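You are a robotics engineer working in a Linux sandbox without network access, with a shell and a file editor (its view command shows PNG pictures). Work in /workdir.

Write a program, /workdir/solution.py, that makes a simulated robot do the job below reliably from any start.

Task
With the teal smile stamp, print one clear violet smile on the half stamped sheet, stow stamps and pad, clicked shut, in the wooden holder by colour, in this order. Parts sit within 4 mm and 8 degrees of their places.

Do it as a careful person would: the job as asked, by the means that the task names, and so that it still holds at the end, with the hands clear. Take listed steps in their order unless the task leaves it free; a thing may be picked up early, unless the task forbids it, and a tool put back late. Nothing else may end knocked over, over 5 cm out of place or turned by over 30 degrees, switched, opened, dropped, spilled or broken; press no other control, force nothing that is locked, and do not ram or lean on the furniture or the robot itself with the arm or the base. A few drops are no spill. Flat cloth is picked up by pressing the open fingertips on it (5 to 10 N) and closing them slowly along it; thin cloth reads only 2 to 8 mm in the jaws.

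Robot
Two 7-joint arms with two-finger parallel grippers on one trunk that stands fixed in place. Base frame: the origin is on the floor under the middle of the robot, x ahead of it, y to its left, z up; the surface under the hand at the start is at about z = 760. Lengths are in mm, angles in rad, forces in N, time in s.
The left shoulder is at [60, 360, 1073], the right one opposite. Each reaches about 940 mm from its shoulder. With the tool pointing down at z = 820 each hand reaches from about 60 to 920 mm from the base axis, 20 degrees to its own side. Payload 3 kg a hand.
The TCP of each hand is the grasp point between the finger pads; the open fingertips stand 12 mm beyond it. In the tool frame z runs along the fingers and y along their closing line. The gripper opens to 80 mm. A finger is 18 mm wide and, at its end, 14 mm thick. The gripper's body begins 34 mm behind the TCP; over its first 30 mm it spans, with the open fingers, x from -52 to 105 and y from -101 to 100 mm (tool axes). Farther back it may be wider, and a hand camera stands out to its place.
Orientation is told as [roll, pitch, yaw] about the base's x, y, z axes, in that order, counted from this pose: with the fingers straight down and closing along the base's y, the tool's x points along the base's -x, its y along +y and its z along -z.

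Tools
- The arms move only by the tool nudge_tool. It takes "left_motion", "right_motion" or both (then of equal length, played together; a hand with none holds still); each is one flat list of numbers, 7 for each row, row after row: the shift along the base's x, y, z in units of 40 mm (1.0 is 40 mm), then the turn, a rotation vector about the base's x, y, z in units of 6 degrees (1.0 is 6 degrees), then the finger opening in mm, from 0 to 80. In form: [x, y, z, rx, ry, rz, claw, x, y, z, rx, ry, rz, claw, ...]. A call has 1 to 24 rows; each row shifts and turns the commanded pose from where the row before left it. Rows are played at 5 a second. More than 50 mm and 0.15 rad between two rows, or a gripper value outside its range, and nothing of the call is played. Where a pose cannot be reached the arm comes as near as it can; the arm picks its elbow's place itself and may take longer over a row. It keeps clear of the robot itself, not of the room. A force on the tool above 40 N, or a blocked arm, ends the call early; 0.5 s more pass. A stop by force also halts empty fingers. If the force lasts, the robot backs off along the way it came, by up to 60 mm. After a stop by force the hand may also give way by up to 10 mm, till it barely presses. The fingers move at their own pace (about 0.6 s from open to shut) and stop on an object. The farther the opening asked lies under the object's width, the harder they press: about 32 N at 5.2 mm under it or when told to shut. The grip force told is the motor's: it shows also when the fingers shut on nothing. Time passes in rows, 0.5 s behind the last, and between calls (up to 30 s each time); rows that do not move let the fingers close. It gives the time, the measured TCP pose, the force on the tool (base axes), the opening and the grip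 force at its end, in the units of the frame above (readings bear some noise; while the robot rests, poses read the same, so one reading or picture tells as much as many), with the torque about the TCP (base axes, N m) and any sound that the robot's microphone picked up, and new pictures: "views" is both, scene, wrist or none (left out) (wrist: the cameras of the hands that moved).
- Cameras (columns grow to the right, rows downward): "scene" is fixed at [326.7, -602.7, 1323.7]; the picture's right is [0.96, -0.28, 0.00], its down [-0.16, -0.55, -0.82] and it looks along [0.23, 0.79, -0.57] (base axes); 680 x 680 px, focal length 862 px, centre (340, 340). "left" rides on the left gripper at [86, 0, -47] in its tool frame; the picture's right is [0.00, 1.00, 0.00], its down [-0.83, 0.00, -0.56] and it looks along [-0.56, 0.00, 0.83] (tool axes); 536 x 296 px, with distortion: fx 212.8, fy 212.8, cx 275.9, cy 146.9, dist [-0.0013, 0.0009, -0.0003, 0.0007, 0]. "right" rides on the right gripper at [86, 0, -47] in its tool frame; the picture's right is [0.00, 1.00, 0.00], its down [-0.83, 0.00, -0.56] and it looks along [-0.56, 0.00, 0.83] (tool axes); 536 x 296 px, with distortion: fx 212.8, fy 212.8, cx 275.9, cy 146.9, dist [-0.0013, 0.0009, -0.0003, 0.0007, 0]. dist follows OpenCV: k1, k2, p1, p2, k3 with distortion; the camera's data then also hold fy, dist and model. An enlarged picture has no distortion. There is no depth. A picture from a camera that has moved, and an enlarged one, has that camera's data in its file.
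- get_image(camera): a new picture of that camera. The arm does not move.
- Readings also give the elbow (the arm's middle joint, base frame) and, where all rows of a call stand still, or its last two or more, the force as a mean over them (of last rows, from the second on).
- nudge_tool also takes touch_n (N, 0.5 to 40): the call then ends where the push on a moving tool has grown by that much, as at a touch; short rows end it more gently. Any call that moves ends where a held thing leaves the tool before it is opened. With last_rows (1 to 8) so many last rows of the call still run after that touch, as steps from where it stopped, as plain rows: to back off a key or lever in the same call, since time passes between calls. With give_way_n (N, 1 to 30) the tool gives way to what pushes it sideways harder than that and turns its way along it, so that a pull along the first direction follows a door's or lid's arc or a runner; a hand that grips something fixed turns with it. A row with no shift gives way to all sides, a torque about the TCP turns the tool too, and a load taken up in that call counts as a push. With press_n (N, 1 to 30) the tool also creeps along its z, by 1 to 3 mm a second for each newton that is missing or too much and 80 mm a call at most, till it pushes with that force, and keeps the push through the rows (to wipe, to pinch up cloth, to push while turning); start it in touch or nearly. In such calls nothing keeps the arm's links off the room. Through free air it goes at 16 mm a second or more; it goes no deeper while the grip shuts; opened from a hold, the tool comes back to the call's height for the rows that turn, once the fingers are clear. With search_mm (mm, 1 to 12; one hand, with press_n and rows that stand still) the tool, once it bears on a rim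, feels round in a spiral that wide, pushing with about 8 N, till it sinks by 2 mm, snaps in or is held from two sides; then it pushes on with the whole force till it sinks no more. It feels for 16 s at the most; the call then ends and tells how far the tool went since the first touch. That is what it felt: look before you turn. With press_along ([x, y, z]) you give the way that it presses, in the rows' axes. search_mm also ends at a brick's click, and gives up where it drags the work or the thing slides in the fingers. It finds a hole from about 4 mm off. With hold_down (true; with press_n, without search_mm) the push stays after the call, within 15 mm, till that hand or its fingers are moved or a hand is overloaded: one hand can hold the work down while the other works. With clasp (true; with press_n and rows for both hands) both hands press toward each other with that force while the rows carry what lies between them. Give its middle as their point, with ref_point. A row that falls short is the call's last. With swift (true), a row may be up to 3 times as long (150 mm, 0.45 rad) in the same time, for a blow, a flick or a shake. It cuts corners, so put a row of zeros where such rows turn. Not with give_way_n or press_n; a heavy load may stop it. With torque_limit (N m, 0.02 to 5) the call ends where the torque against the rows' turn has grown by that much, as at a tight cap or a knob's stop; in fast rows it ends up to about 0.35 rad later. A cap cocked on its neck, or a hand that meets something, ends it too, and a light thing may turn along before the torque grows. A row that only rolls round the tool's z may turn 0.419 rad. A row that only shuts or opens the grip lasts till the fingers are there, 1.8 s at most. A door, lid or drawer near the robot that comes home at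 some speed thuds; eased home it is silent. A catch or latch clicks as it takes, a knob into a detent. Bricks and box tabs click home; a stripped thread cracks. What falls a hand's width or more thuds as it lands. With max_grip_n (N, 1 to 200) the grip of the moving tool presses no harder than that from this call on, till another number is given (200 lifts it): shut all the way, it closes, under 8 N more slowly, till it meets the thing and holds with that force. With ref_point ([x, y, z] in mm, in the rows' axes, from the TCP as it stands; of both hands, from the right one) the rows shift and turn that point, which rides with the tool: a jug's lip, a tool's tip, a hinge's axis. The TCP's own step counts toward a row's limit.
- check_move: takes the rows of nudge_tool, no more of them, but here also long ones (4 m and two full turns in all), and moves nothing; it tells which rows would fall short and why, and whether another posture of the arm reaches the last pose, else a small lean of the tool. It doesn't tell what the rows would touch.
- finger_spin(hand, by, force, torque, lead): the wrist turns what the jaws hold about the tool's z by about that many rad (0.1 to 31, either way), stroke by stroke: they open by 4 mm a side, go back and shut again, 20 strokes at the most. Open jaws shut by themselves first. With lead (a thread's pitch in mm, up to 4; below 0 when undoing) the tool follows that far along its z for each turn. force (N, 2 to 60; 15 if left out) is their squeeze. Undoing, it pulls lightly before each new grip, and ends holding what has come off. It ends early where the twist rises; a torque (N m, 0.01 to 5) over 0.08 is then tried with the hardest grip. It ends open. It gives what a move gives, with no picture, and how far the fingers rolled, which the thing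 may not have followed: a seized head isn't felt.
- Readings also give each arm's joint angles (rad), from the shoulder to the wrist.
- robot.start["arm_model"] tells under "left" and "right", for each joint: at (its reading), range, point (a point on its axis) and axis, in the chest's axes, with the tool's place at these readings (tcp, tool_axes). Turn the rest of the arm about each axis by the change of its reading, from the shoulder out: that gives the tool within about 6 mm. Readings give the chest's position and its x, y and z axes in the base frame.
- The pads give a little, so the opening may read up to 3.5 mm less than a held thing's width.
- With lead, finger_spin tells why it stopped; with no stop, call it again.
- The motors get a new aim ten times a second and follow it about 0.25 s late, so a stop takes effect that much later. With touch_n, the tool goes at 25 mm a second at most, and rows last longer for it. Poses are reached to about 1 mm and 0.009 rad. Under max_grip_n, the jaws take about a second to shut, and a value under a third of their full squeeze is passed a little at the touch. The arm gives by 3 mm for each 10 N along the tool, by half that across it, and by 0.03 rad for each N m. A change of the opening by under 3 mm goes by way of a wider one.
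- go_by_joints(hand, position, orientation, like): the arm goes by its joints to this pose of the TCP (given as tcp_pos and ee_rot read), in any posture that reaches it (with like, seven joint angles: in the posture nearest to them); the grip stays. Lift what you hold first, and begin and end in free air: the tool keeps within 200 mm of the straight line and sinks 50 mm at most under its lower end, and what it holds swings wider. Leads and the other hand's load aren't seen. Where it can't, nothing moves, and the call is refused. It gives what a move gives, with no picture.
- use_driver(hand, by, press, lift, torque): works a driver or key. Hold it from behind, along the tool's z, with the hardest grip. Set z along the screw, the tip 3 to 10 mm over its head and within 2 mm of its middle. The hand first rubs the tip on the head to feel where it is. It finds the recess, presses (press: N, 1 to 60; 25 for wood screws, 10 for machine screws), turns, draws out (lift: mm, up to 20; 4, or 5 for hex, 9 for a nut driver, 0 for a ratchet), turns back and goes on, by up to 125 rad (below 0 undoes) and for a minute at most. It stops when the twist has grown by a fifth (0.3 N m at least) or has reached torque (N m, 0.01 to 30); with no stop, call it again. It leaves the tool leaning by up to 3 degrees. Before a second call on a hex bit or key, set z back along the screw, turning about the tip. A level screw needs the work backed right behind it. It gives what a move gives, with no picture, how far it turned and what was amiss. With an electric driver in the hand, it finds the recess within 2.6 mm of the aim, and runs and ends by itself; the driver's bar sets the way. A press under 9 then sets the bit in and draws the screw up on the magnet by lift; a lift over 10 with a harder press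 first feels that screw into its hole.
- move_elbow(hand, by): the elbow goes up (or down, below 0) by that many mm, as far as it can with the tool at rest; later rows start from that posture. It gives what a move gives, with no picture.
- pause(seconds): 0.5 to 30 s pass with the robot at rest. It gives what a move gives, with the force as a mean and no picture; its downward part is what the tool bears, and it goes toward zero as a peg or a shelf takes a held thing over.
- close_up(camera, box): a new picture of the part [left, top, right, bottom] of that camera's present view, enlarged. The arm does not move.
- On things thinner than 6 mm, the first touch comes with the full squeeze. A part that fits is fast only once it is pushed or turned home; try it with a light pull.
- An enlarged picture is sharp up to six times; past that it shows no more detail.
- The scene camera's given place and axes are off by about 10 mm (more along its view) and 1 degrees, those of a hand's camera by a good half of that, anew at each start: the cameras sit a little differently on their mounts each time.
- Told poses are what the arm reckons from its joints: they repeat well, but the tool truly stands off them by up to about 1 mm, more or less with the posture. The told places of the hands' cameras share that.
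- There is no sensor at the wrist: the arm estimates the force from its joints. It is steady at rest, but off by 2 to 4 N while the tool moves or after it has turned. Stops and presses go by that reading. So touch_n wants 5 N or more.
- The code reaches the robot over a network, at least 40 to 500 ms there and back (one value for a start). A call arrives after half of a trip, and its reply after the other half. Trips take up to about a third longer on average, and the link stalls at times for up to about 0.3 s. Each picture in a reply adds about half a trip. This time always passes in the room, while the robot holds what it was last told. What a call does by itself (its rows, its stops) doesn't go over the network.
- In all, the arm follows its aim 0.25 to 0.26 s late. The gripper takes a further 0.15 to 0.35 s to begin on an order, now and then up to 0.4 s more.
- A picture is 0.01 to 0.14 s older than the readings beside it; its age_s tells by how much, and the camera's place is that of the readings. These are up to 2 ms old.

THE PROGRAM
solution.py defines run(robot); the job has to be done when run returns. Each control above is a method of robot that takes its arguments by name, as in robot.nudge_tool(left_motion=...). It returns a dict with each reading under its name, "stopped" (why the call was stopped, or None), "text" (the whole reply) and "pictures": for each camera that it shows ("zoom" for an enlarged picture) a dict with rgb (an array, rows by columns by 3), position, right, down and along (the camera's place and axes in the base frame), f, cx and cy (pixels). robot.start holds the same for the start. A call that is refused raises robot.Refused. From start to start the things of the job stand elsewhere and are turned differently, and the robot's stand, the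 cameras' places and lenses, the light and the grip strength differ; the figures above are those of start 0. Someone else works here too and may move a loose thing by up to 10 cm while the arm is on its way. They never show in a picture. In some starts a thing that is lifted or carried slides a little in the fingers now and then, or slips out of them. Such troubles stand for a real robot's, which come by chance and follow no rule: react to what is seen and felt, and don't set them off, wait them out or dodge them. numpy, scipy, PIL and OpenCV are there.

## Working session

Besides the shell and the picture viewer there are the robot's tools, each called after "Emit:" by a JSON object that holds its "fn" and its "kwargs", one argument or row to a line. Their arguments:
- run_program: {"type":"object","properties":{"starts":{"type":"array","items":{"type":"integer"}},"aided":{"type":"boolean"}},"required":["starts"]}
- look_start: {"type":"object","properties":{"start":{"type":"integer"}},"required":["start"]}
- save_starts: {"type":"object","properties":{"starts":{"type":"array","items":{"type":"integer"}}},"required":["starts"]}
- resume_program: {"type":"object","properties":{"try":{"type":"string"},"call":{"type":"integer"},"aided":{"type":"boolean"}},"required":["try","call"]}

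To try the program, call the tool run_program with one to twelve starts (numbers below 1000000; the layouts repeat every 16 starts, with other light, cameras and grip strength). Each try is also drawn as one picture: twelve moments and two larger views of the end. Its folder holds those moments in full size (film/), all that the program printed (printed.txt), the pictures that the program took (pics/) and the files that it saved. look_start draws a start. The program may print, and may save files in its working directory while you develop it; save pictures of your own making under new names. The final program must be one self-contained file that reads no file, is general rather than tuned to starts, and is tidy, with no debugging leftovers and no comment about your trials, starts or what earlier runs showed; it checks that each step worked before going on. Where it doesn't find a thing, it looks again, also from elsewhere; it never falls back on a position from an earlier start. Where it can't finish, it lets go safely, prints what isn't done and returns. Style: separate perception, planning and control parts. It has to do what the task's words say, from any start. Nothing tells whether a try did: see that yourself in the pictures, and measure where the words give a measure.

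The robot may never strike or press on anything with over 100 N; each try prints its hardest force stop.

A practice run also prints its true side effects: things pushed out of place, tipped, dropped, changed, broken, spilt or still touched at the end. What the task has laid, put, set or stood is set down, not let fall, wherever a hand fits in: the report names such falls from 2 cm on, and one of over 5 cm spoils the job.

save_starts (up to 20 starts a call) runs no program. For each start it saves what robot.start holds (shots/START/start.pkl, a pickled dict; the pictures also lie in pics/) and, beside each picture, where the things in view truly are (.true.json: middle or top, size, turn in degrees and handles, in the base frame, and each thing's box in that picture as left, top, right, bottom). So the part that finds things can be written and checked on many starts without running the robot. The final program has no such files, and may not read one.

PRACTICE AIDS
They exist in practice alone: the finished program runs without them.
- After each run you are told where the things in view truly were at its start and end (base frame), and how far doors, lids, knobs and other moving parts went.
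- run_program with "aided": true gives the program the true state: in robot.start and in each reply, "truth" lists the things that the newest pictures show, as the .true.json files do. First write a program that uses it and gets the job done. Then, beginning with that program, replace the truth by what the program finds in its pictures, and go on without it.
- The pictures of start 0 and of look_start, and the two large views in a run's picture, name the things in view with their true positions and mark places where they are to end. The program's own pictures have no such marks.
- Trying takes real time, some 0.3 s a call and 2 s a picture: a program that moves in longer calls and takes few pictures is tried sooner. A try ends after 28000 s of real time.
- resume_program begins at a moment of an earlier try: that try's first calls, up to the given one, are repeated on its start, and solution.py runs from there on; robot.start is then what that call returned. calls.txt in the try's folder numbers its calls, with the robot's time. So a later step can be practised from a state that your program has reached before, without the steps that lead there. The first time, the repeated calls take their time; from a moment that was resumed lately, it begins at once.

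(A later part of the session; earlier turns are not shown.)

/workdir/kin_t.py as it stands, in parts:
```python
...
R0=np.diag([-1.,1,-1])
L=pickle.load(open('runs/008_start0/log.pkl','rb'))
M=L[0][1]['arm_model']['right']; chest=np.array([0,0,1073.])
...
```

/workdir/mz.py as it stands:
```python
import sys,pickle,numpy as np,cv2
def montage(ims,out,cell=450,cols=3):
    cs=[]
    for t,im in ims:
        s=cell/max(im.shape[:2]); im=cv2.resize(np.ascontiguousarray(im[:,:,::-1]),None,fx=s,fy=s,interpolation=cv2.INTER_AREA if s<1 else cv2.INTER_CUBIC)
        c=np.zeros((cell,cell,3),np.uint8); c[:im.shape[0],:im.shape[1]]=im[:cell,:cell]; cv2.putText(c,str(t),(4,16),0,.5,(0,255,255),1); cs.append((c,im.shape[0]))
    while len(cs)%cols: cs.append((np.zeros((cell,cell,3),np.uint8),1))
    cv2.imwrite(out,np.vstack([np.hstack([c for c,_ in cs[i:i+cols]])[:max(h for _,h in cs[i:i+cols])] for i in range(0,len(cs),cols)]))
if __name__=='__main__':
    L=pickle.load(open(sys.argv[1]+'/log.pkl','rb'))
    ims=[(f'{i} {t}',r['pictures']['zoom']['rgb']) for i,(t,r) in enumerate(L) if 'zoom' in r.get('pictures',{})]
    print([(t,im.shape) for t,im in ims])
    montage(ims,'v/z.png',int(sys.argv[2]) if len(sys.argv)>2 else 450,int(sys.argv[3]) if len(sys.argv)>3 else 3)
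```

View /workdir/v/z.png

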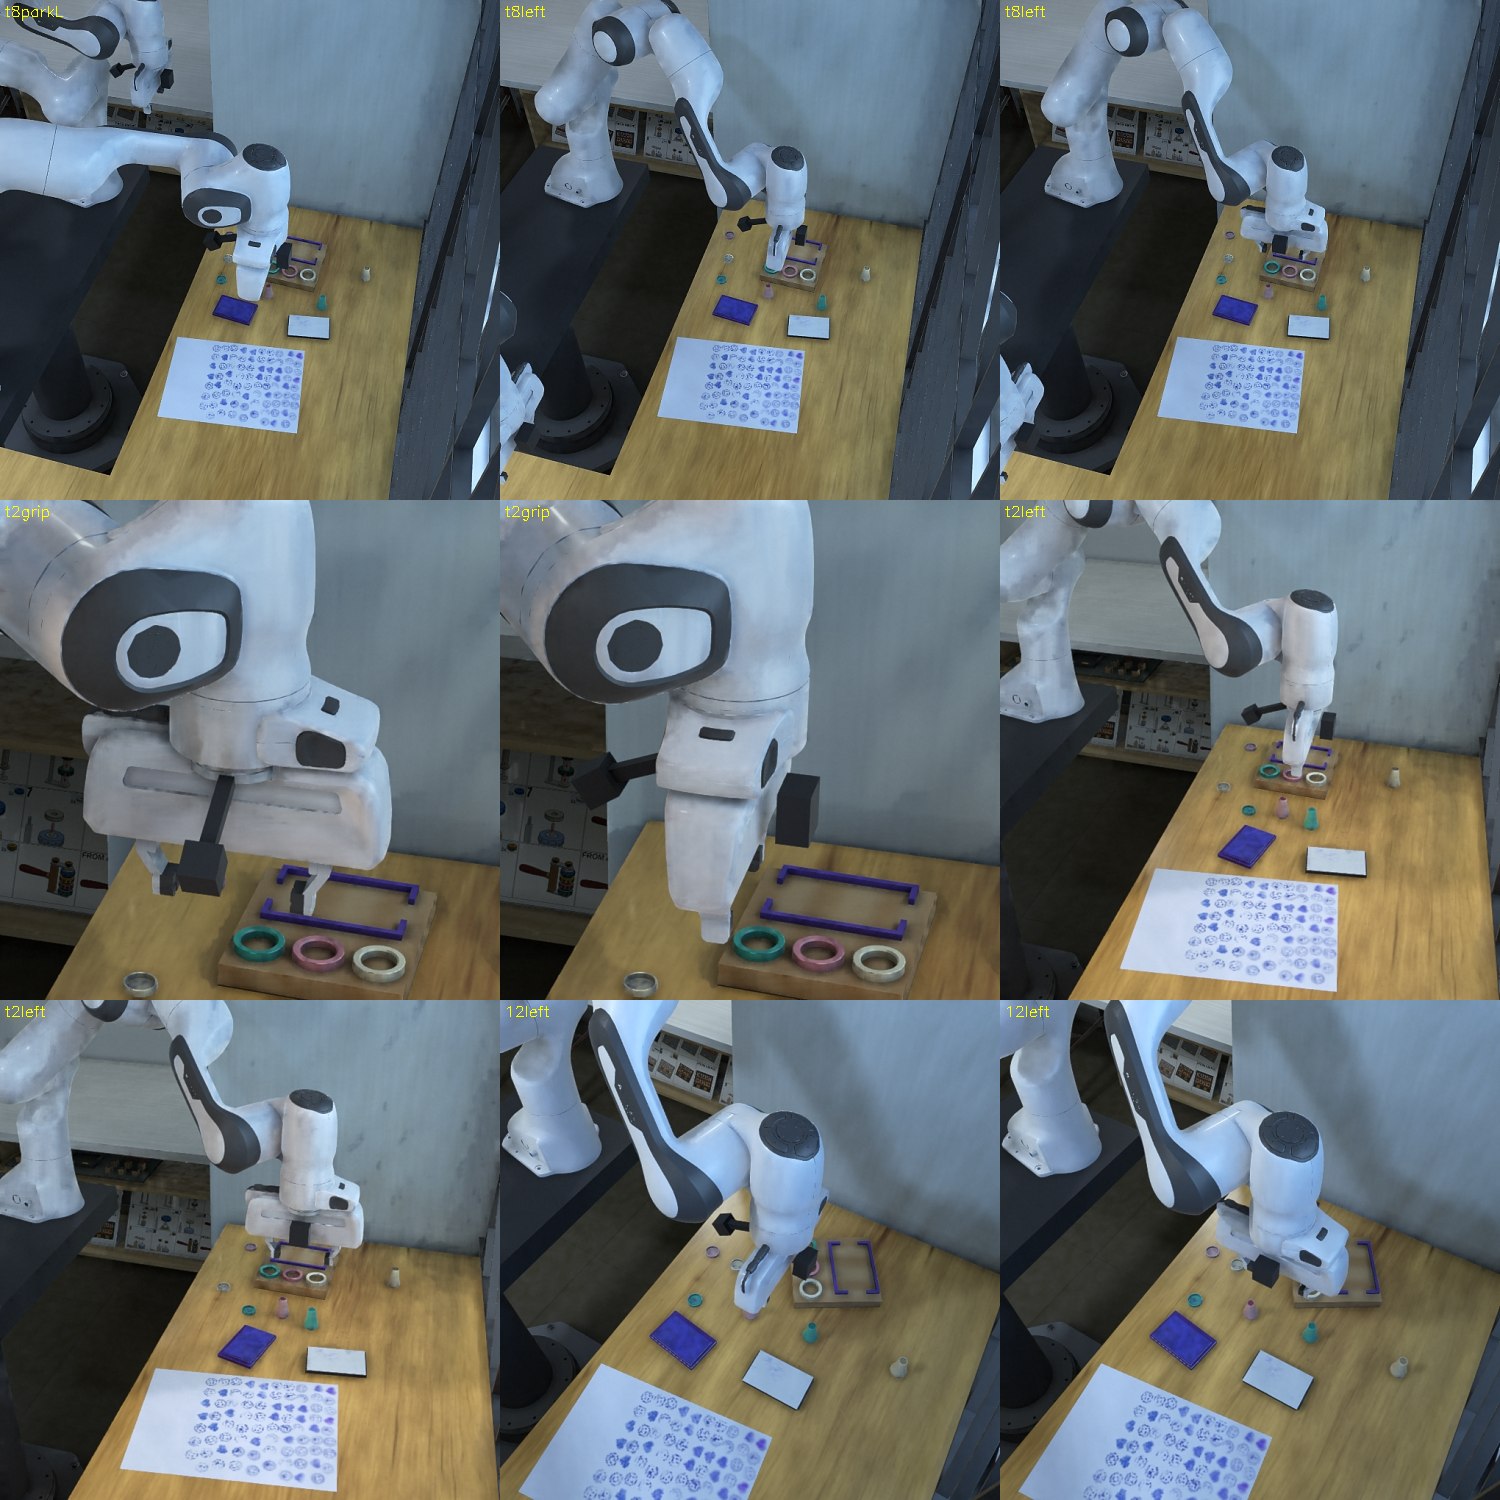

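```bash
cd /workdir; cat > src/00_head.py <<'E'
"""Print a violet smile with the teal stamp, shut stamps and pad, and stow them in the holder.

The file has five parts: geometry, perception, planning, control and the job itself.
Lengths are in mm and angles in rad, unless a name or a comment says degrees.
"""
import itertools
from collections import namedtuple

import cv2
import numpy as np
from scipy.spatial.transform import Rotation

# ======================================================================================
# Geometry
# ======================================================================================

UP = np.array([0.0, 0.0, 1.0])
FINGERS_DOWN = np.diag([-1.0, 1.0, -1.0])


def unit(v):
    return v / np.maximum(np.linalg.norm(v, axis=-1, keepdims=True), 1e-9)


def turn(rotvec):
    return Rotation.from_rotvec(rotvec).as_matrix()


def turn_between(first, second):
    """The rotation vector, in base axes, that takes the first orientation to the second."""
    return Rotation.from_matrix(second @ np.swapaxes(first, -1, -2)).as_rotvec()


def wrap(angle, period=2 * np.pi):
    return (angle + period / 2) % period - period / 2


def tool_axes(yaw, lean):
    """Axes of a tool that faces along yaw; with lean > 0 its fingers point away from its camera."""
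    return turn([0, 0, yaw]) @ turn([0, -lean, 0]) @ FINGERS_DOWN


class Pose:
    """A rigid placement: origin p and axes R."""

    def __init__(self, p=(0, 0, 0), R=None):
        self.p = np.array(p, float)
        self.R = np.eye(3) if R is None else np.array(R, float)

    @staticmethod
    def flat(x, y, z, yaw=0.0):
        return Pose([x, y, z], turn([0, 0, yaw]))

    def __matmul__(self, other):
        return Pose(self.p + self.R @ other.p, self.R @ other.R)

    def __call__(self, points):
        return np.asarray(points, float) @ self.R.T + self.p

    def inverse(self):
        return Pose(-self.R.T @ self.p, self.R.T)

    def shifted(self, shift):
        return Pose(self.p + shift, self.R)

    def raised(self, height):
        return self.shifted(height * UP)

    def at_height(self, z):
        return self.raised(z - self.p[2])

    @property
    def yaw(self):
        return np.arctan2(self.R[1, 0], self.R[0, 0])

    @property
    def tilt(self):
        return np.arccos(np.clip(self.R[2, 2], -1, 1))


def grid(xs, ys, zs):
    return np.array(list(itertools.product(xs, ys, zs)), float)

E
cat > src/30_chain.py <<'E'

# ======================================================================================
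# Planning
# ======================================================================================

Posture = namedtuple("Posture", "p R points axes link_R link_t")


def gripper_points():
    """Points on the gripper's body and cameras, in the tool frame."""
    along = np.linspace(-101, 101, 19)
    body = [grid([-17, -6, 6, 17], along, [-34]), grid([-24, 24], along, [-48]),
            grid([-29, 29], along, [-66]), grid([-32, 32], [-104, 0, 104], [-100])]
    back_box = grid([-52, -40], [-22, -11, 0, 11, 22], [-52, -96])
    camera = Pose([86, 0, -47], turn([0, -0.594, 0]))
    cube = camera(grid([-17, -6, 6, 17], [-18, -6, 6, 18], [2, -30]))
    return np.vstack(body + [back_box, cube])


def finger_points(opening):
    """Points on both fingers, in the tool frame."""
    one = np.vstack([grid([-9, 0, 9], [0, 7, 14], [12, 0]), grid([-10, 0, 10], [16], [-10]),
                     grid([-10, 0, 10], [26], [-22])]) + [0, opening / 2, 0]
    return np.vstack([one, one * [1, -1, 1]])


GRIPPER_POINTS = gripper_points()


class Chain:
    """Kinematics of one arm for batches of joint angles, with its links as spheres."""

    def __init__(self, model, chest):
        self.at = np.array(model["at"])
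        self.range = np.array(model["range"])
        self.points = chest(model["point"])
        self.axes = unit(np.array(model["axis"])) @ chest.R.T
        self.tool = chest @ Pose(model["tcp"], Rotation.from_matrix(np.array(model["tool_axes"]).T).as_matrix())
        self.shoulder = self.points[0]
        self.cross = np.array([np.cross(np.eye(3), axis) for axis in self.axes])
        links, centres, radii = zip(*self._spheres())
        self.sphere_links, self.sphere_centres, self.sphere_radii = list(links), np.array(centres), np.array(radii)

    def _spheres(self):
        inward = -np.sign(self.shoulder[1])
        upper, elbow, wrist = self.points[2], self.points[3], self.points[4]
        fore = self.axes[4] * np.sign(self.axes[4] @ (wrist - elbow))
        hinge, side = inward * self.axes[3], inward * self.axes[5]
        return [(2, upper - 70 * unit(upper - self.shoulder), 62),
                (2, elbow + 55 * hinge, 58), (2, elbow, 58), (3, elbow - 28 * hinge, 58), (3, elbow - 55 * hinge, 58),
                (3, (elbow + wrist - 300 * fore) / 2 - 25 * hinge, 60), (3, wrist - 300 * fore, 58),
                (4, wrist - 260 * fore, 57), (4, wrist - 220 * fore, 57),
                (4, wrist - 165 * fore + 35 * side, 55), (4, wrist - 110 * fore + 55 * side, 53),
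                (4, wrist - 55 * fore + 70 * side, 53), (4, wrist + 80 * side, 54), (4, wrist + 35 * side, 54),
                (5, wrist, 53), (5, self.tool([0, 0, -245]), 54), (5, self.tool([0, 0, -190]), 50),
                (6, self.tool([0, 0, -140]), 48), (6, self.tool([0, -72 * inward, -122]), 36)]

    def forward(self, q):
        count = len(q)
        R, t = np.tile(np.eye(3), (count, 1, 1)), np.zeros((count, 3))
        points, axes, link_R, link_t = [], [], [], []
        for angle, point, axis, K in zip((q - self.at).T, self.points, self.axes, self.cross):
            points.append(R @ point + t)
            axes.append(R @ axis)
            angle = angle[:, None, None]
            R = R @ (np.eye(3) + np.sin(angle) * K + (1 - np.cos(angle)) * (K @ K))
            t = points[-1] - R @ point
            link_R.append(R)
            link_t.append(t)
        return Posture(R @ self.tool.p + t, R @ self.tool.R, *(np.stack(a, 1) for a in (points, axes, link_R, link_t)))

    def follow(self, q, p, R, rounds=4):
        """Least-motion inverse kinematics, as the arm does it. Gives joints, posture and the miss in mm."""
        for remaining in range(rounds, -1, -1):
            now = self.forward(q)
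            miss = np.hstack([(p - now.p) / 1000, turn_between(now.R, R)])
            if not remaining:
                break
            lever = np.cross(now.axes, now.p[:, None] - now.points) / 1000
            Jt = np.concatenate([lever, now.axes], 2)
            step = (Jt @ np.linalg.solve(Jt.transpose(0, 2, 1) @ Jt + 2e-5 * np.eye(6), miss[..., None]))[..., 0]
            q = q + step / np.maximum(1, np.abs(step).max(1, keepdims=True) / 0.3)
        return q, now, np.linalg.norm(miss * [1000, 1000, 1000, 200, 200, 200], axis=1)

    def spheres(self, posture):
        R, t = posture.link_R[:, self.sphere_links], posture.link_t[:, self.sphere_links]
        return np.einsum("nkij,kj->nki", R, self.sphere_centres) + t

E
cat > armt.py <<'E'
import pickle
exec(open('src/00_head.py').read()+open('src/30_chain.py').read())
from mz import montage
ims=[]
for run,tags in(('runs/009_start8',('left','grip')),('runs/009_start2',('grip',))):
    L=pickle.load(open(run+'/log.pkl','rb')); st=L[0][1]
    ch={h:Chain(st['arm_model'][h],Pose(st['chest position'])) for h in('left','right')}
    for t,r in L:
        if 'left_tcp_pos' in r: last=r
        if t in tags:
            p=list(r['pictures'].values())[0]; im=p['rgb'].copy()
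            def pr(P):
                d=P-p['position']; z=d@p['along']; return np.c_[p['cx']+p['f']*(d@p['right'])/z,p['cy']+p['f']*(d@p['down'])/z],z
            h='left' if t=='left' else 'right'
            po=ch[h].forward(np.array([last[h+'_joint angles']]))
            uv,z=pr(ch[h].spheres(po)[0])
            for a,b,rr in zip(uv,z,ch[h].sphere_radii): cv2.circle(im,tuple(a.astype(int)),int(rr*p['f']/b),(255,255,0),1)
            uv,z=pr(Pose(po.p[0],po.R[0])(np.vstack([GRIPPER_POINTS,finger_points(80)])))
            for a in uv: cv2.circle(im,tuple(a.astype(int)),1,(255,0,0),-1)
            ims.append((t,im))
montage([ims[i] for i in(1,2,4,5)],'v/z.png',600,2)
E
python3 armt.py
```

```text
(no output)
```

View /workdir/v/z.png

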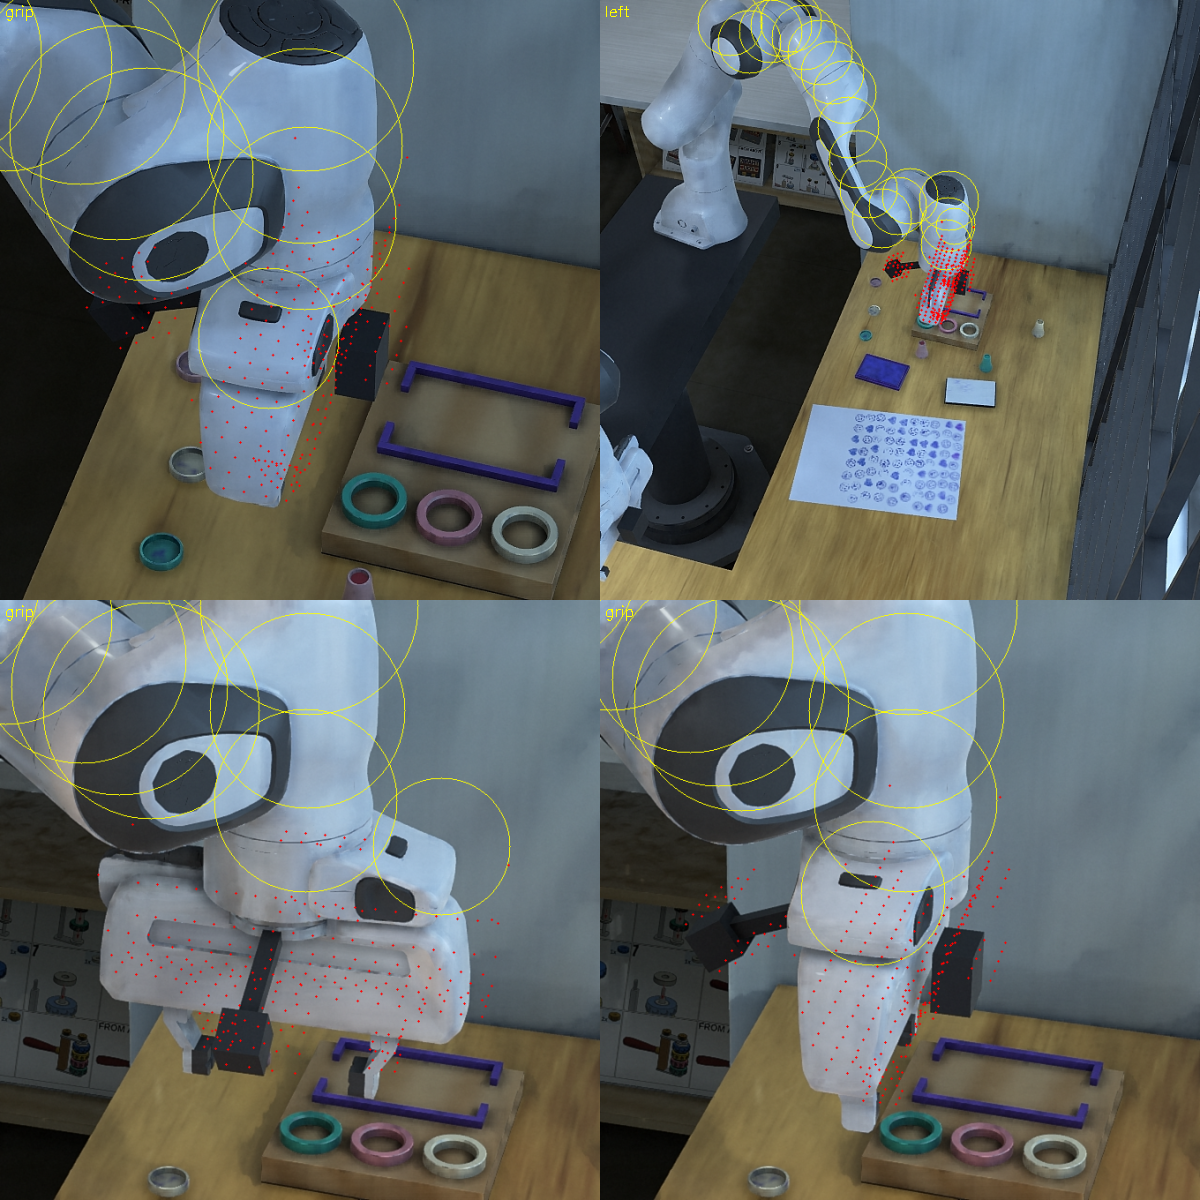

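Emit:
{"fn": "save_starts", "kwargs": {
  "starts": [100,101,102,103,104,105,106,107,108,109,110,111,112,113,114,115]
}}

```text
shots/100: start.pkl, pics/000_scene.true.json, pics/000_right.true.json, pics/000_left.true.json
shots/101: start.pkl, pics/000_scene.true.json, pics/000_right.true.json, pics/000_left.true.json
shots/102: start.pkl, pics/000_scene.true.json, pics/000_right.true.json, pics/000_left.true.json
shots/103: start.pkl, pics/000_scene.true.json, pics/000_right.true.json, pics/000_left.true.json
shots/104: start.pkl, pics/000_scene.true.json, pics/000_right.true.json, pics/000_left.true.json
shots/105: start.pkl, pics/000_scene.true.json, pics/000_right.true.json, pics/000_left.true.json
shots/106: start.pkl, pics/000_scene.true.json, pics/000_right.true.json, pics/000_left.true.json
shots/107: start.pkl, pics/000_scene.true.json, pics/000_right.true.json, pics/000_left.true.json
shots/108: start.pkl, pics/000_scene.true.json, pics/000_right.true.json, pics/000_left.true.json
shots/109: start.pkl, pics/000_scene.true.json, pics/000_right.true.json, pics/000_left.true.json
shots/110: start.pkl, pics/000_scene.true.json, pics/000_right.true.json, pics/000_left.true.json
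shots/111: start.pkl, pics/000_scene.true.json, pics/000_right.true.json, pics/000_left.true.json
shots/112: start.pkl, pics/000_scene.true.json, pics/000_right.true.json, pics/000_left.true.json
shots/113: start.pkl, pics/000_scene.true.json, pics/000_right.true.json, pics/000_left.true.json
shots/114: start.pkl, pics/000_scene.true.json, pics/000_right.true.json, pics/000_left.true.json
shots/115: start.pkl, pics/000_scene.true.json, pics/000_right.true.json, pics/000_left.true.json
```

```bash
cd /workdir; python3 - <<'E'
import pickle,numpy as np,json,glob
for s in list(range(0,16,3))+list(range(100,116)):
    d=pickle.load(open(f'shots/{s}/start.pkl','rb')); p=d['pictures']['right']
    T={t['name']:t for f in glob.glob(f'shots/{s}/pics/*.true.json') for t in json.load(open(f))['things']}
    print(s,p['f'],p['cx'],p['cy'],p.get('dist'),p.get('model'),np.round(p['position']-d['right_tcp_pos'],1),T['wooden stamp holder']['centre'],T['cream heart stamp']['centre'],p['rgb'][20:120].reshape(-1,3).mean(0).round())
E
cat > ba.py <<'E'
import pickle,sys
exec(open('src/00_head.py').read())
from scipy.optimize import least_squares
def campose(p): return Pose(p['position'],Rotation.from_matrix(np.array([p['right'],p['down'],p['along']]).T).as_matrix())
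def toolpose(r,h): return Pose(r[h+'_tcp_pos'],Rotation.from_euler('xyz',r[h+'_ee_rot']).as_matrix()@FINGERS_DOWN)
def proj(p,C,P):
    d=(P-C.p)@C.R; return d[...,:2]/d[...,2:]*p['f']+[p['cx'],p['cy']]
def ba(run,half=0.5):
    L=pickle.load(open(run+'/log.pkl','rb')); st=L[0][1]
    M0=toolpose(st,'right').inverse()@campose(st['pictures']['right'])
    V=[dict(r['pictures']['zoom']) for t,r in L if t=='sheet']
    for p in V: p['cx']-=half; p['cy']-=half
    T=[campose(p)@M0.inverse() for p in V]
    C=campose(V[0]); d=C.R@[(268-V[0]['cx'])/V[0]['f'],(147-V[0]['cy'])/V[0]['f'],1]; c=C.p+d*(760-C.p[2])/d[2]
    M=M0; z=760.
    for it,(res,sr) in enumerate(((.5,36),(.25,10),(.25,5))):
        g=np.arange(-70,70,res); X,Y=np.meshgrid(c[0]+g,c[1]+g); G=np.dstack([X,Y,X*0+z])
        O=[];K=[]
        for p,t in zip(V,T):
            uv=proj(p,t@M,G).astype('f'); im=np.log(p['rgb'][:,:,1].astype('f')+5)
            O.append(cv2.remap(im,uv,None,1)); K.append(cv2.remap(im*0+1,uv,None,1))
        h=int(12/res); obs=[];pts=[]
        for i in range(h+sr,len(g)-h-sr,h):
            for j in range(h+sr,len(g)-h-sr,h):
                if K[0][i-h:i+h,j-h:j+h].min()<1 or O[0][i-h:i+h,j-h:j+h].std()<.06: continue
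                ob=[]
                for k in range(len(V)):
                    if K[k][i-h:i+h,j-h:j+h].min()<1: continue
                    m=cv2.matchTemplate(O[k][i-h-sr:i+h+sr,j-h-sr:j+h+sr],O[0][i-h:i+h,j-h:j+h],cv2.TM_CCOEFF_NORMED)
                    a,b=np.unravel_index(m.argmax(),m.shape)
                    if m.max()<.85 or min(a,b)==0 or max(a,b)==2*sr: continue
                    sub=lambda v:.5*(v[0]-v[2])/(v[0]-2*v[1]+v[2])
                    P=G[i,j]+[(b-sr+sub(m[a,b-1:b+2]))*res,(a-sr+sub(m[a-1:a+2,b]))*res,0]
                    ob.append((len(pts),k,*proj(V[k],T[k]@M,P)))
                if len(ob)>2: obs+=ob; pts.append(G[i,j])
        obs=np.array(obs); pi=obs[:,0].astype(int); vi=obs[:,1].astype(int)
        rays=np.array([[(u-V[k]['cx'])/V[k]['f'],(v-V[k]['cy'])/V[k]['f'],1] for k,(u,v) in zip(vi,obs[:,2:])])
        def mount(x): return Pose(M0.p+x[:3],turn(x[3:6]/100)@M0.R)
        def f(x):
            Cs=[t@Pose(x[7+6*k:10+6*k],turn(x[10+6*k:13+6*k]/100))@mount(x) for k,t in enumerate(T)]
            o=np.array([q.p for q in Cs])[vi]; d=np.einsum('nij,nj->ni',np.array([q.R for q in Cs])[vi],rays)
            P=(o+d*((760+x[6]-o[:,2])/d[:,2])[:,None])[:,:2]
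            m=np.stack([np.bincount(pi,P[:,a])/np.bincount(pi) for a in(0,1)],1)
            return np.r_[(P-m[pi]).ravel()/.05,(x[7:].reshape(-1,6)/[.2,.2,.2,.05,.05,.05]).ravel()]
        s=least_squares(f,np.zeros(7+6*len(V)),loss='soft_l1'); M=mount(s.x); z=760+s.x[6]
    print(run,len(obs),'dp',np.round(s.x[:3],2),'rot deg',np.round(np.degrees(s.x[3:6]/100),2),'z',round(z,2),'rms',np.round(np.std(s.fun[:2*len(obs)])*.05,3),'pose err',np.round(s.x[7:].reshape(-1,6).std(0),2))
    return M0,M
if __name__=='__main__':
    out={}
    for run in('runs/008_start0','runs/009_start8','runs/009_start12','runs/009_start2'):
        M0,M=ba(run); out[run]=(M.p,M.R)
    pickle.dump(out,open('ba.pkl','wb'))
E
python3 ba.py
```

```text
0 212.8 275.9 146.9 [-0.0013  0.0009 -0.0003  0.0007  0.    ] radial [-86.3   0.3  46.6] [682.0, 191.0, 774.0] [776.0, 46.0, 780.0] [112. 110.  99.]
3 212.8 275.9 146.9 [-0.0013  0.0009 -0.0003  0.0007  0.    ] radial [-85.5  -0.2  46.8] [736.0, 10.0, 774.0] [893.0, -95.0, 780.0] [133. 120.  95.]
6 212.8 275.9 146.9 [-0.0013  0.0009 -0.0003  0.0007  0.    ] radial [-86.1  -0.4  46.6] [763.0, 157.0, 774.0] [828.0, 12.0, 780.0] [122. 114.  99.]
9 212.8 275.9 146.9 [-0.0013  0.0009 -0.0003  0.0007  0.    ] radial [-85.3  -0.3  46.6] [754.0, 50.0, 774.0] [873.0, -50.0, 780.0] [131. 122. 104.]
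12 212.8 275.9 146.9 [-0.0013  0.0009 -0.0003  0.0007  0.    ] radial [-86.1   0.1  46.7] [710.0, 343.0, 774.0] [880.0, 224.0, 780.0] [122. 114.  91.]
15 212.8 275.9 146.9 [-0.0013  0.0009 -0.0003  0.0007  0.    ] radial [-86.1   0.4  46.7] [701.0, 230.0, 774.0] [753.0, 66.0, 780.0] [130. 120. 112.]
100 212.8 275.9 146.9 [-0.0013  0.0009 -0.0003  0.0007  0.    ] radial [-85.6   0.9  46.4] [738.0, 39.0, 774.0] [795.0, -138.0, 780.0] [82. 75. 62.]
101 212.8 275.9 146.9 [-0.0013  0.0009 -0.0003  0.0007  0.    ] radial [-85.4   0.   46.4] [726.0, 191.0, 774.0] [838.0, 41.0, 780.0] [120. 118. 114.]
102 212.8 275.9 146.9 [-0.0013  0.0009 -0.0003  0.0007  0.    ] radial [-86.3   0.5  46.3] [763.0, 157.0, 774.0] [828.0, 12.0, 780.0] [110.  96.  75.]
103 212.8 275.9 146.9 [-0.0013  0.0009 -0.0003  0.0007  0.    ] radial [-86.4   0.1  46.6] [717.0, 141.0, 774.0] [848.0, -41.0, 780.0] [142. 127. 112.]
104 212.8 275.9 146.9 [-0.0013  0.0009 -0.0003  0.0007  0.    ] radial [-85.5   0.4  46.8] [677.0, 186.0, 774.0] [859.0, 185.0, 780.0] [102.  99.  94.]
105 212.8 275.9 146.9 [-0.0013  0.0009 -0.0003  0.0007  0.    ] radial [-85.2  -0.1  46.3] [754.0, 50.0, 774.0] [873.0, -50.0, 780.0] [118. 112. 101.]
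106 212.8 275.9 146.9 [-0.0013  0.0009 -0.0003  0.0007  0.    ] radial [-85.4   0.   46.6] [694.0, 162.0, 774.0] [813.0, 57.0, 780.0] [115. 107.  90.]
107 212.8 275.9 146.9 [-0.0013  0.0009 -0.0003  0.0007  0.    ] radial [-85.1   0.1  46.2] [781.0, 81.0, 774.0] [875.0, -75.0, 780.0] [114. 103.  82.]
108 212.8 275.9 146.9 [-0.0013  0.0009 -0.0003  0.0007  0.    ] radial [-85.5   0.1  46.9] [710.0, 343.0, 774.0] [880.0, 225.0, 780.0] [142. 130. 117.]
109 212.8 275.9 146.9 [-0.0013  0.0009 -0.0003  0.0007  0.    ] radial [-86.   -0.6  46.7] [782.0, 127.0, 774.0] [835.0, -40.0, 780.0] [141. 125.  99.]
110 212.8 275.9 146.9 [-0.0013  0.0009 -0.0003  0.0007  0.    ] radial [-85.5   0.1  46.5] [739.0, 178.0, 774.0] [882.0, 20.0, 780.0] [110. 100.  84.]
111 212.8 275.9 146.9 [-0.0013  0.0009 -0.0003  0.0007  0.    ] radial [-86.2  -0.1  46.9] [701.0, 230.0, 774.0] [753.0, 66.0, 780.0] [60. 55. 43.]
112 212.8 275.9 146.9 [-0.0013  0.0009 -0.0003  0.0007  0.    ] radial [-86.1   0.   46.3] [682.0, 190.0, 774.0] [776.0, 46.0, 780.0] [115. 108.  99.]
113 212.8 275.9 146.9 [-0.0013  0.0009 -0.0003  0.0007  0.    ] radial [-85.2  -0.3  46.4] [762.0, 31.0, 774.0] [889.0, -114.0, 780.0] [55. 50. 41.]
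114 212.8 275.9 146.9 [-0.0013  0.0009 -0.0003  0.0007  0.    ] radial [-85.    0.4  46.3] [685.0, 187.0, 774.0] [874.0, 192.0, 780.0] [115. 108.  94.]
115 212.8 275.9 146.9 [-0.0013  0.0009 -0.0003  0.0007  0.    ] radial [-85.6  -0.8  46.4] [736.0, 10.0, 774.0] [893.0, -95.0, 780.0] [71. 67. 57.]
runs/008_start0 707 dp [-3.99  5.51 -1.12] rot deg [ 0.64 -0.04 -0.76] z 759.44 rms 0.05 pose err [0.32 0.11 0.12 0.06 0.12 0.04]
runs/009_start8 451 dp [5.78 3.51 1.33] rot deg [-0.2   0.57  0.08] z 759.19 rms 0.043 pose err [0.1  0.09 0.1  0.05 0.09 0.04]
runs/009_start12 497 dp [ 3.04 -3.34 -0.56] rot deg [-0.27 -0.07  0.16] z 759.46 rms 0.044 pose err [0.16 0.09 0.12 0.03 0.05 0.03]
runs/009_start2 390 dp [-2.74 -7.16  8.14] rot deg [-0.04  0.17 -0.66] z 759.24 rms 0.042 pose err [0.15 0.11 0.1  0.06 0.07 0.04]
```

```bash
cd /workdir; python3 - <<'E'
from ba import *
from mz import montage
ims=[]
for run in('runs/008_start0','runs/009_start8','runs/009_start12','runs/009_start2'):
    L=pickle.load(open(run+'/log.pkl','rb')); A=[]
    for t,r in L:
        if 'left_tcp_pos' in r: last=r
        if t=='sheet' or r is L[0][1]:
            M=toolpose(last,'right').inverse()@campose(r['pictures'].get('zoom') or r['pictures']['right'])
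            A.append(np.r_[M.p,np.degrees(Rotation.from_matrix(M.R).as_rotvec())])
        if t.startswith('fing') and '009' in run and '80' in t: ims.append((t,r['pictures']['zoom']['rgb']))
    print(np.round(A[0],2),np.round(np.mean(A,0),2),np.round(np.std(A,0),2))
montage(ims,'v/z.png',268,6)
E
```

```text
[ 86.3    0.3  -46.6  -26.77 -26.66  87.09] [ 85.75   0.17 -46.55 -26.8  -26.74  87.05] [0.55 0.41 0.3  0.07 0.08 0.04]
[ 86.2   -0.1  -46.6  -26.81 -26.91  87.08] [ 8.575e+01  6.000e-02 -4.658e+01 -2.677e+01 -2.683e+01  8.709e+01] [0.5  0.29 0.2  0.07 0.09 0.03]
[ 86.1    0.27 -46.7  -26.71 -26.9   87.07] [ 85.78   0.2  -46.56 -26.77 -26.81  87.08] [0.48 0.2  0.18 0.07 0.1  0.03]
[ 85.2   -0.3  -46.5  -26.85 -26.74  87.11] [ 85.49  -0.2  -46.4  -26.81 -26.79  87.06] [0.28 0.34 0.17 0.04 0.07 0.04]
```

View /workdir/v/z.png

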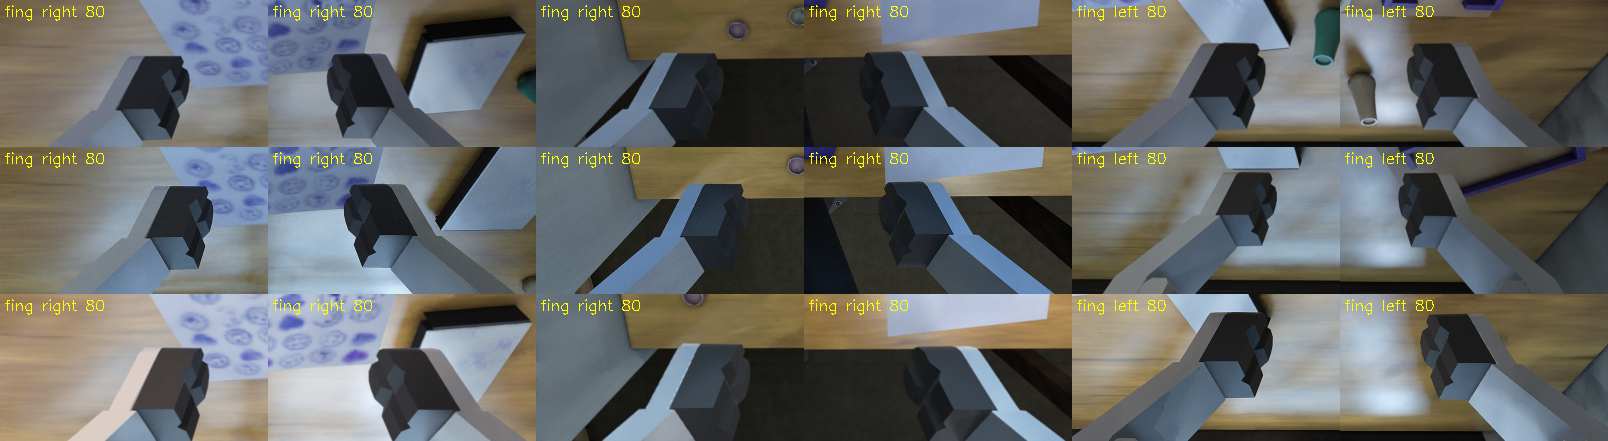

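```bash
cd /workdir; python3 - <<'E'
from ba import *
for run in('runs/008_start0','runs/009_start8','runs/009_start12','runs/009_start2'):
    L=pickle.load(open(run+'/log.pkl','rb')); A=[];B=[];RR=[]
    for t,r in L:
        if 'left_tcp_pos' in r: last=r
        if t in('sheet','survey','lid','pad','Tc') or r is L[0][1]:
            T=toolpose(last,'right'); C=campose(r['pictures'].get('zoom') or r['pictures']['right'])
            A.append(np.c_[T.R,np.eye(3)]); B.append(C.p-T.p); RR.append((T.R,C.R))
    x=np.linalg.lstsq(np.vstack(A),np.concatenate(B),rcond=None)[0]
    print(np.round(x,2),np.round((np.vstack(A)@x-np.concatenate(B)).reshape(-1,3).std(0),2))
    s=least_squares(lambda x:np.concatenate([turn_between(turn(x[3:])@a@turn(x[:3]),b) for a,b in RR]),np.r_[np.radians([-26.8,-26.8,87]),0,0,0])
    print(np.round(turn(s.x[:3]),4).tolist(),np.round(np.degrees(s.x[3:]),3),np.degrees(s.fun.std()))
    st=L[0][1]; print(np.array(st['arm_model']['right']['tcp'])+[0,0,1073]-st['right_tcp_pos'], st['pictures']['left']['position']-st['left_tcp_pos'])
E
```

```text
[ 8.573e+01 -4.000e-02 -4.727e+01 -4.600e-01  4.300e-01 -8.200e-01] [0.15 0.14 0.2 ]
[[0.0001, -0.8269, -0.5623], [1.0, -0.0, 0.0001], [-0.0001, -0.5623, 0.8269]] [0.047 0.103 0.04 ] 0.033412271825207486
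[ 0.  -0.1  0.2] [-85.6   0.5  46.9]Traceback (most recent call last):
  File "<stdin>", line 7, in <module>
KeyError: 'right'
```

```bash
cd /workdir; python3 - <<'E'
from ba import *
for run in('runs/009_start8','runs/009_start12','runs/009_start2'):
    L=pickle.load(open(run+'/log.pkl','rb')); A=[];B=[];RR=[]
    for t,r in L:
        if 'left_tcp_pos' in r: last=r
        if t in('sheet','tile','lid','pad','Tc') or r is L[0][1]:
            T=toolpose(last,'right'); C=campose(r['pictures'].get('zoom') or r['pictures']['right'])
            A.append(np.c_[T.R,np.eye(3)]); B.append(C.p-T.p); RR.append((T.R,C.R))
    x=np.linalg.lstsq(np.vstack(A),np.concatenate(B),rcond=None)[0]
    print(np.round(x,2),np.round((np.vstack(A)@x-np.concatenate(B)).reshape(-1,3).std(0),2))
    s=least_squares(lambda x:np.concatenate([turn_between(turn(x[3:])@a@turn(x[:3]),b) for a,b in RR]),np.r_[np.radians([-26.8,-26.8,87]),0,0,0])
    print(np.round(turn(s.x[:3]),4).tolist(),np.round(np.degrees(s.x[3:]),3),np.degrees(s.fun.std()))
E
python3 - <<'E'
s=open('/workdir/ba.py').read()
s=s.replace("    T=[campose(p)@M0.inverse() for p in V]\n","""    T=[]
    for t,r in L:
        if 'left_tcp_pos' in r: last=r
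        if t=='sheet': T.append(toolpose(last,'right'))
""")
open('/workdir/ba.py','w').write(s)
E
python3 ba.py
```

```text
[ 85.88  -0.13 -47.44  -0.33   0.29  -0.95] [0.11 0.15 0.11]
[[-0.0004, -0.8269, -0.5623], [1.0, -0.0004, -0.0], [-0.0002, -0.5623, 0.8269]] [-0.061 -0.072 -0.002] 0.026735409638356352
[ 8.584e+01  2.000e-02 -4.734e+01 -3.700e-01  2.300e-01 -7.700e-01] [0.16 0.06 0.16]
[[0.0007, -0.8268, -0.5625], [1.0, 0.0005, 0.0005], [-0.0002, -0.5625, 0.8268]] [-0.109  0.024 -0.058] 0.02204138941904066
[ 8.559e+01 -1.000e-02 -4.707e+01  2.800e-01 -3.500e-01 -5.700e-01] [0.17 0.08 0.16]
[[-0.0014, -0.8272, -0.562], [1.0, -0.0013, -0.0006], [-0.0002, -0.562, 0.8272]] [ 0.057 -0.003  0.09 ] 0.03017823070023575
runs/008_start0 708 dp [-4.67  5.11 -1.66] rot deg [ 0.68 -0.12 -0.78] z 760.14 rms 0.051 pose err [0.27 0.09 0.16 0.07 0.12 0.05]
runs/009_start8 451 dp [5.27 3.59 0.93] rot deg [-0.21  0.62  0.06] z 760.07 rms 0.044 pose err [0.15 0.08 0.14 0.09 0.08 0.06]
runs/009_start12 497 dp [ 2.68 -3.66 -1.02] rot deg [-0.35 -0.06 -0.02] z 760.12 rms 0.045 pose err [0.18 0.08 0.13 0.05 0.1  0.04]
runs/009_start2 375 dp [-1.95 -6.86  6.99] rot deg [-0.03  0.16 -0.56] z 760.02 rms 0.041 pose err [0.1  0.09 0.12 0.04 0.07 0.07]
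```

```bash
cd /workdir; python3 - <<'E'
from ba import *
B=pickle.load(open('ba.pkl','rb'))
rows=[]
for run in('runs/009_start12',):
    L=pickle.load(open(run+'/log.pkl','rb')); M=Pose(*B[run])
    V=[r['pictures']['zoom'] for t,r in L if t=='fing right 80'][:2]
    p=V[1]; p['cx']-=.5; p['cy']-=.5; s=14
    def warp(G,a,b):
        im=cv2.remap(p['rgb'][:,:,::-1].copy(),proj(p,M,G).astype('f'),None,2); im=(255*(im/255)**.7).astype('u1')
        for i,v in enumerate(a):
            if abs(v/5-round(v/5))<1e-3: cv2.line(im,(i,0),(i,999),(0,200,200),1); cv2.putText(im,f'{v:.0f}',(i+2,12),0,.4,(0,0,255))
        for i,v in enumerate(b):
            if abs(v/5-round(v/5))<1e-3: cv2.line(im,(0,i),(999,i),(0,200,200),1); cv2.putText(im,f'{v:.0f}',(0,i-2),0,.4,(0,0,255))
        return im
    a=np.arange(-5*s,33*s)/s; b=np.arange(15*s,-30*s,-1)/s; A,Bz=np.meshgrid(a,b)
    i1=warp(np.dstack([A*0+9,A+39.9,Bz]),a,b)
    b2=np.arange(20*s,-25*s,-1)/s; A,Bx=np.meshgrid(a,b2)
    i2=warp(np.dstack([Bx,A+39.9,A*0-5]),a,b2)
    cv2.imwrite('v/z.png',np.hstack([i1,i2]))
E
```

```text
(no output)
```

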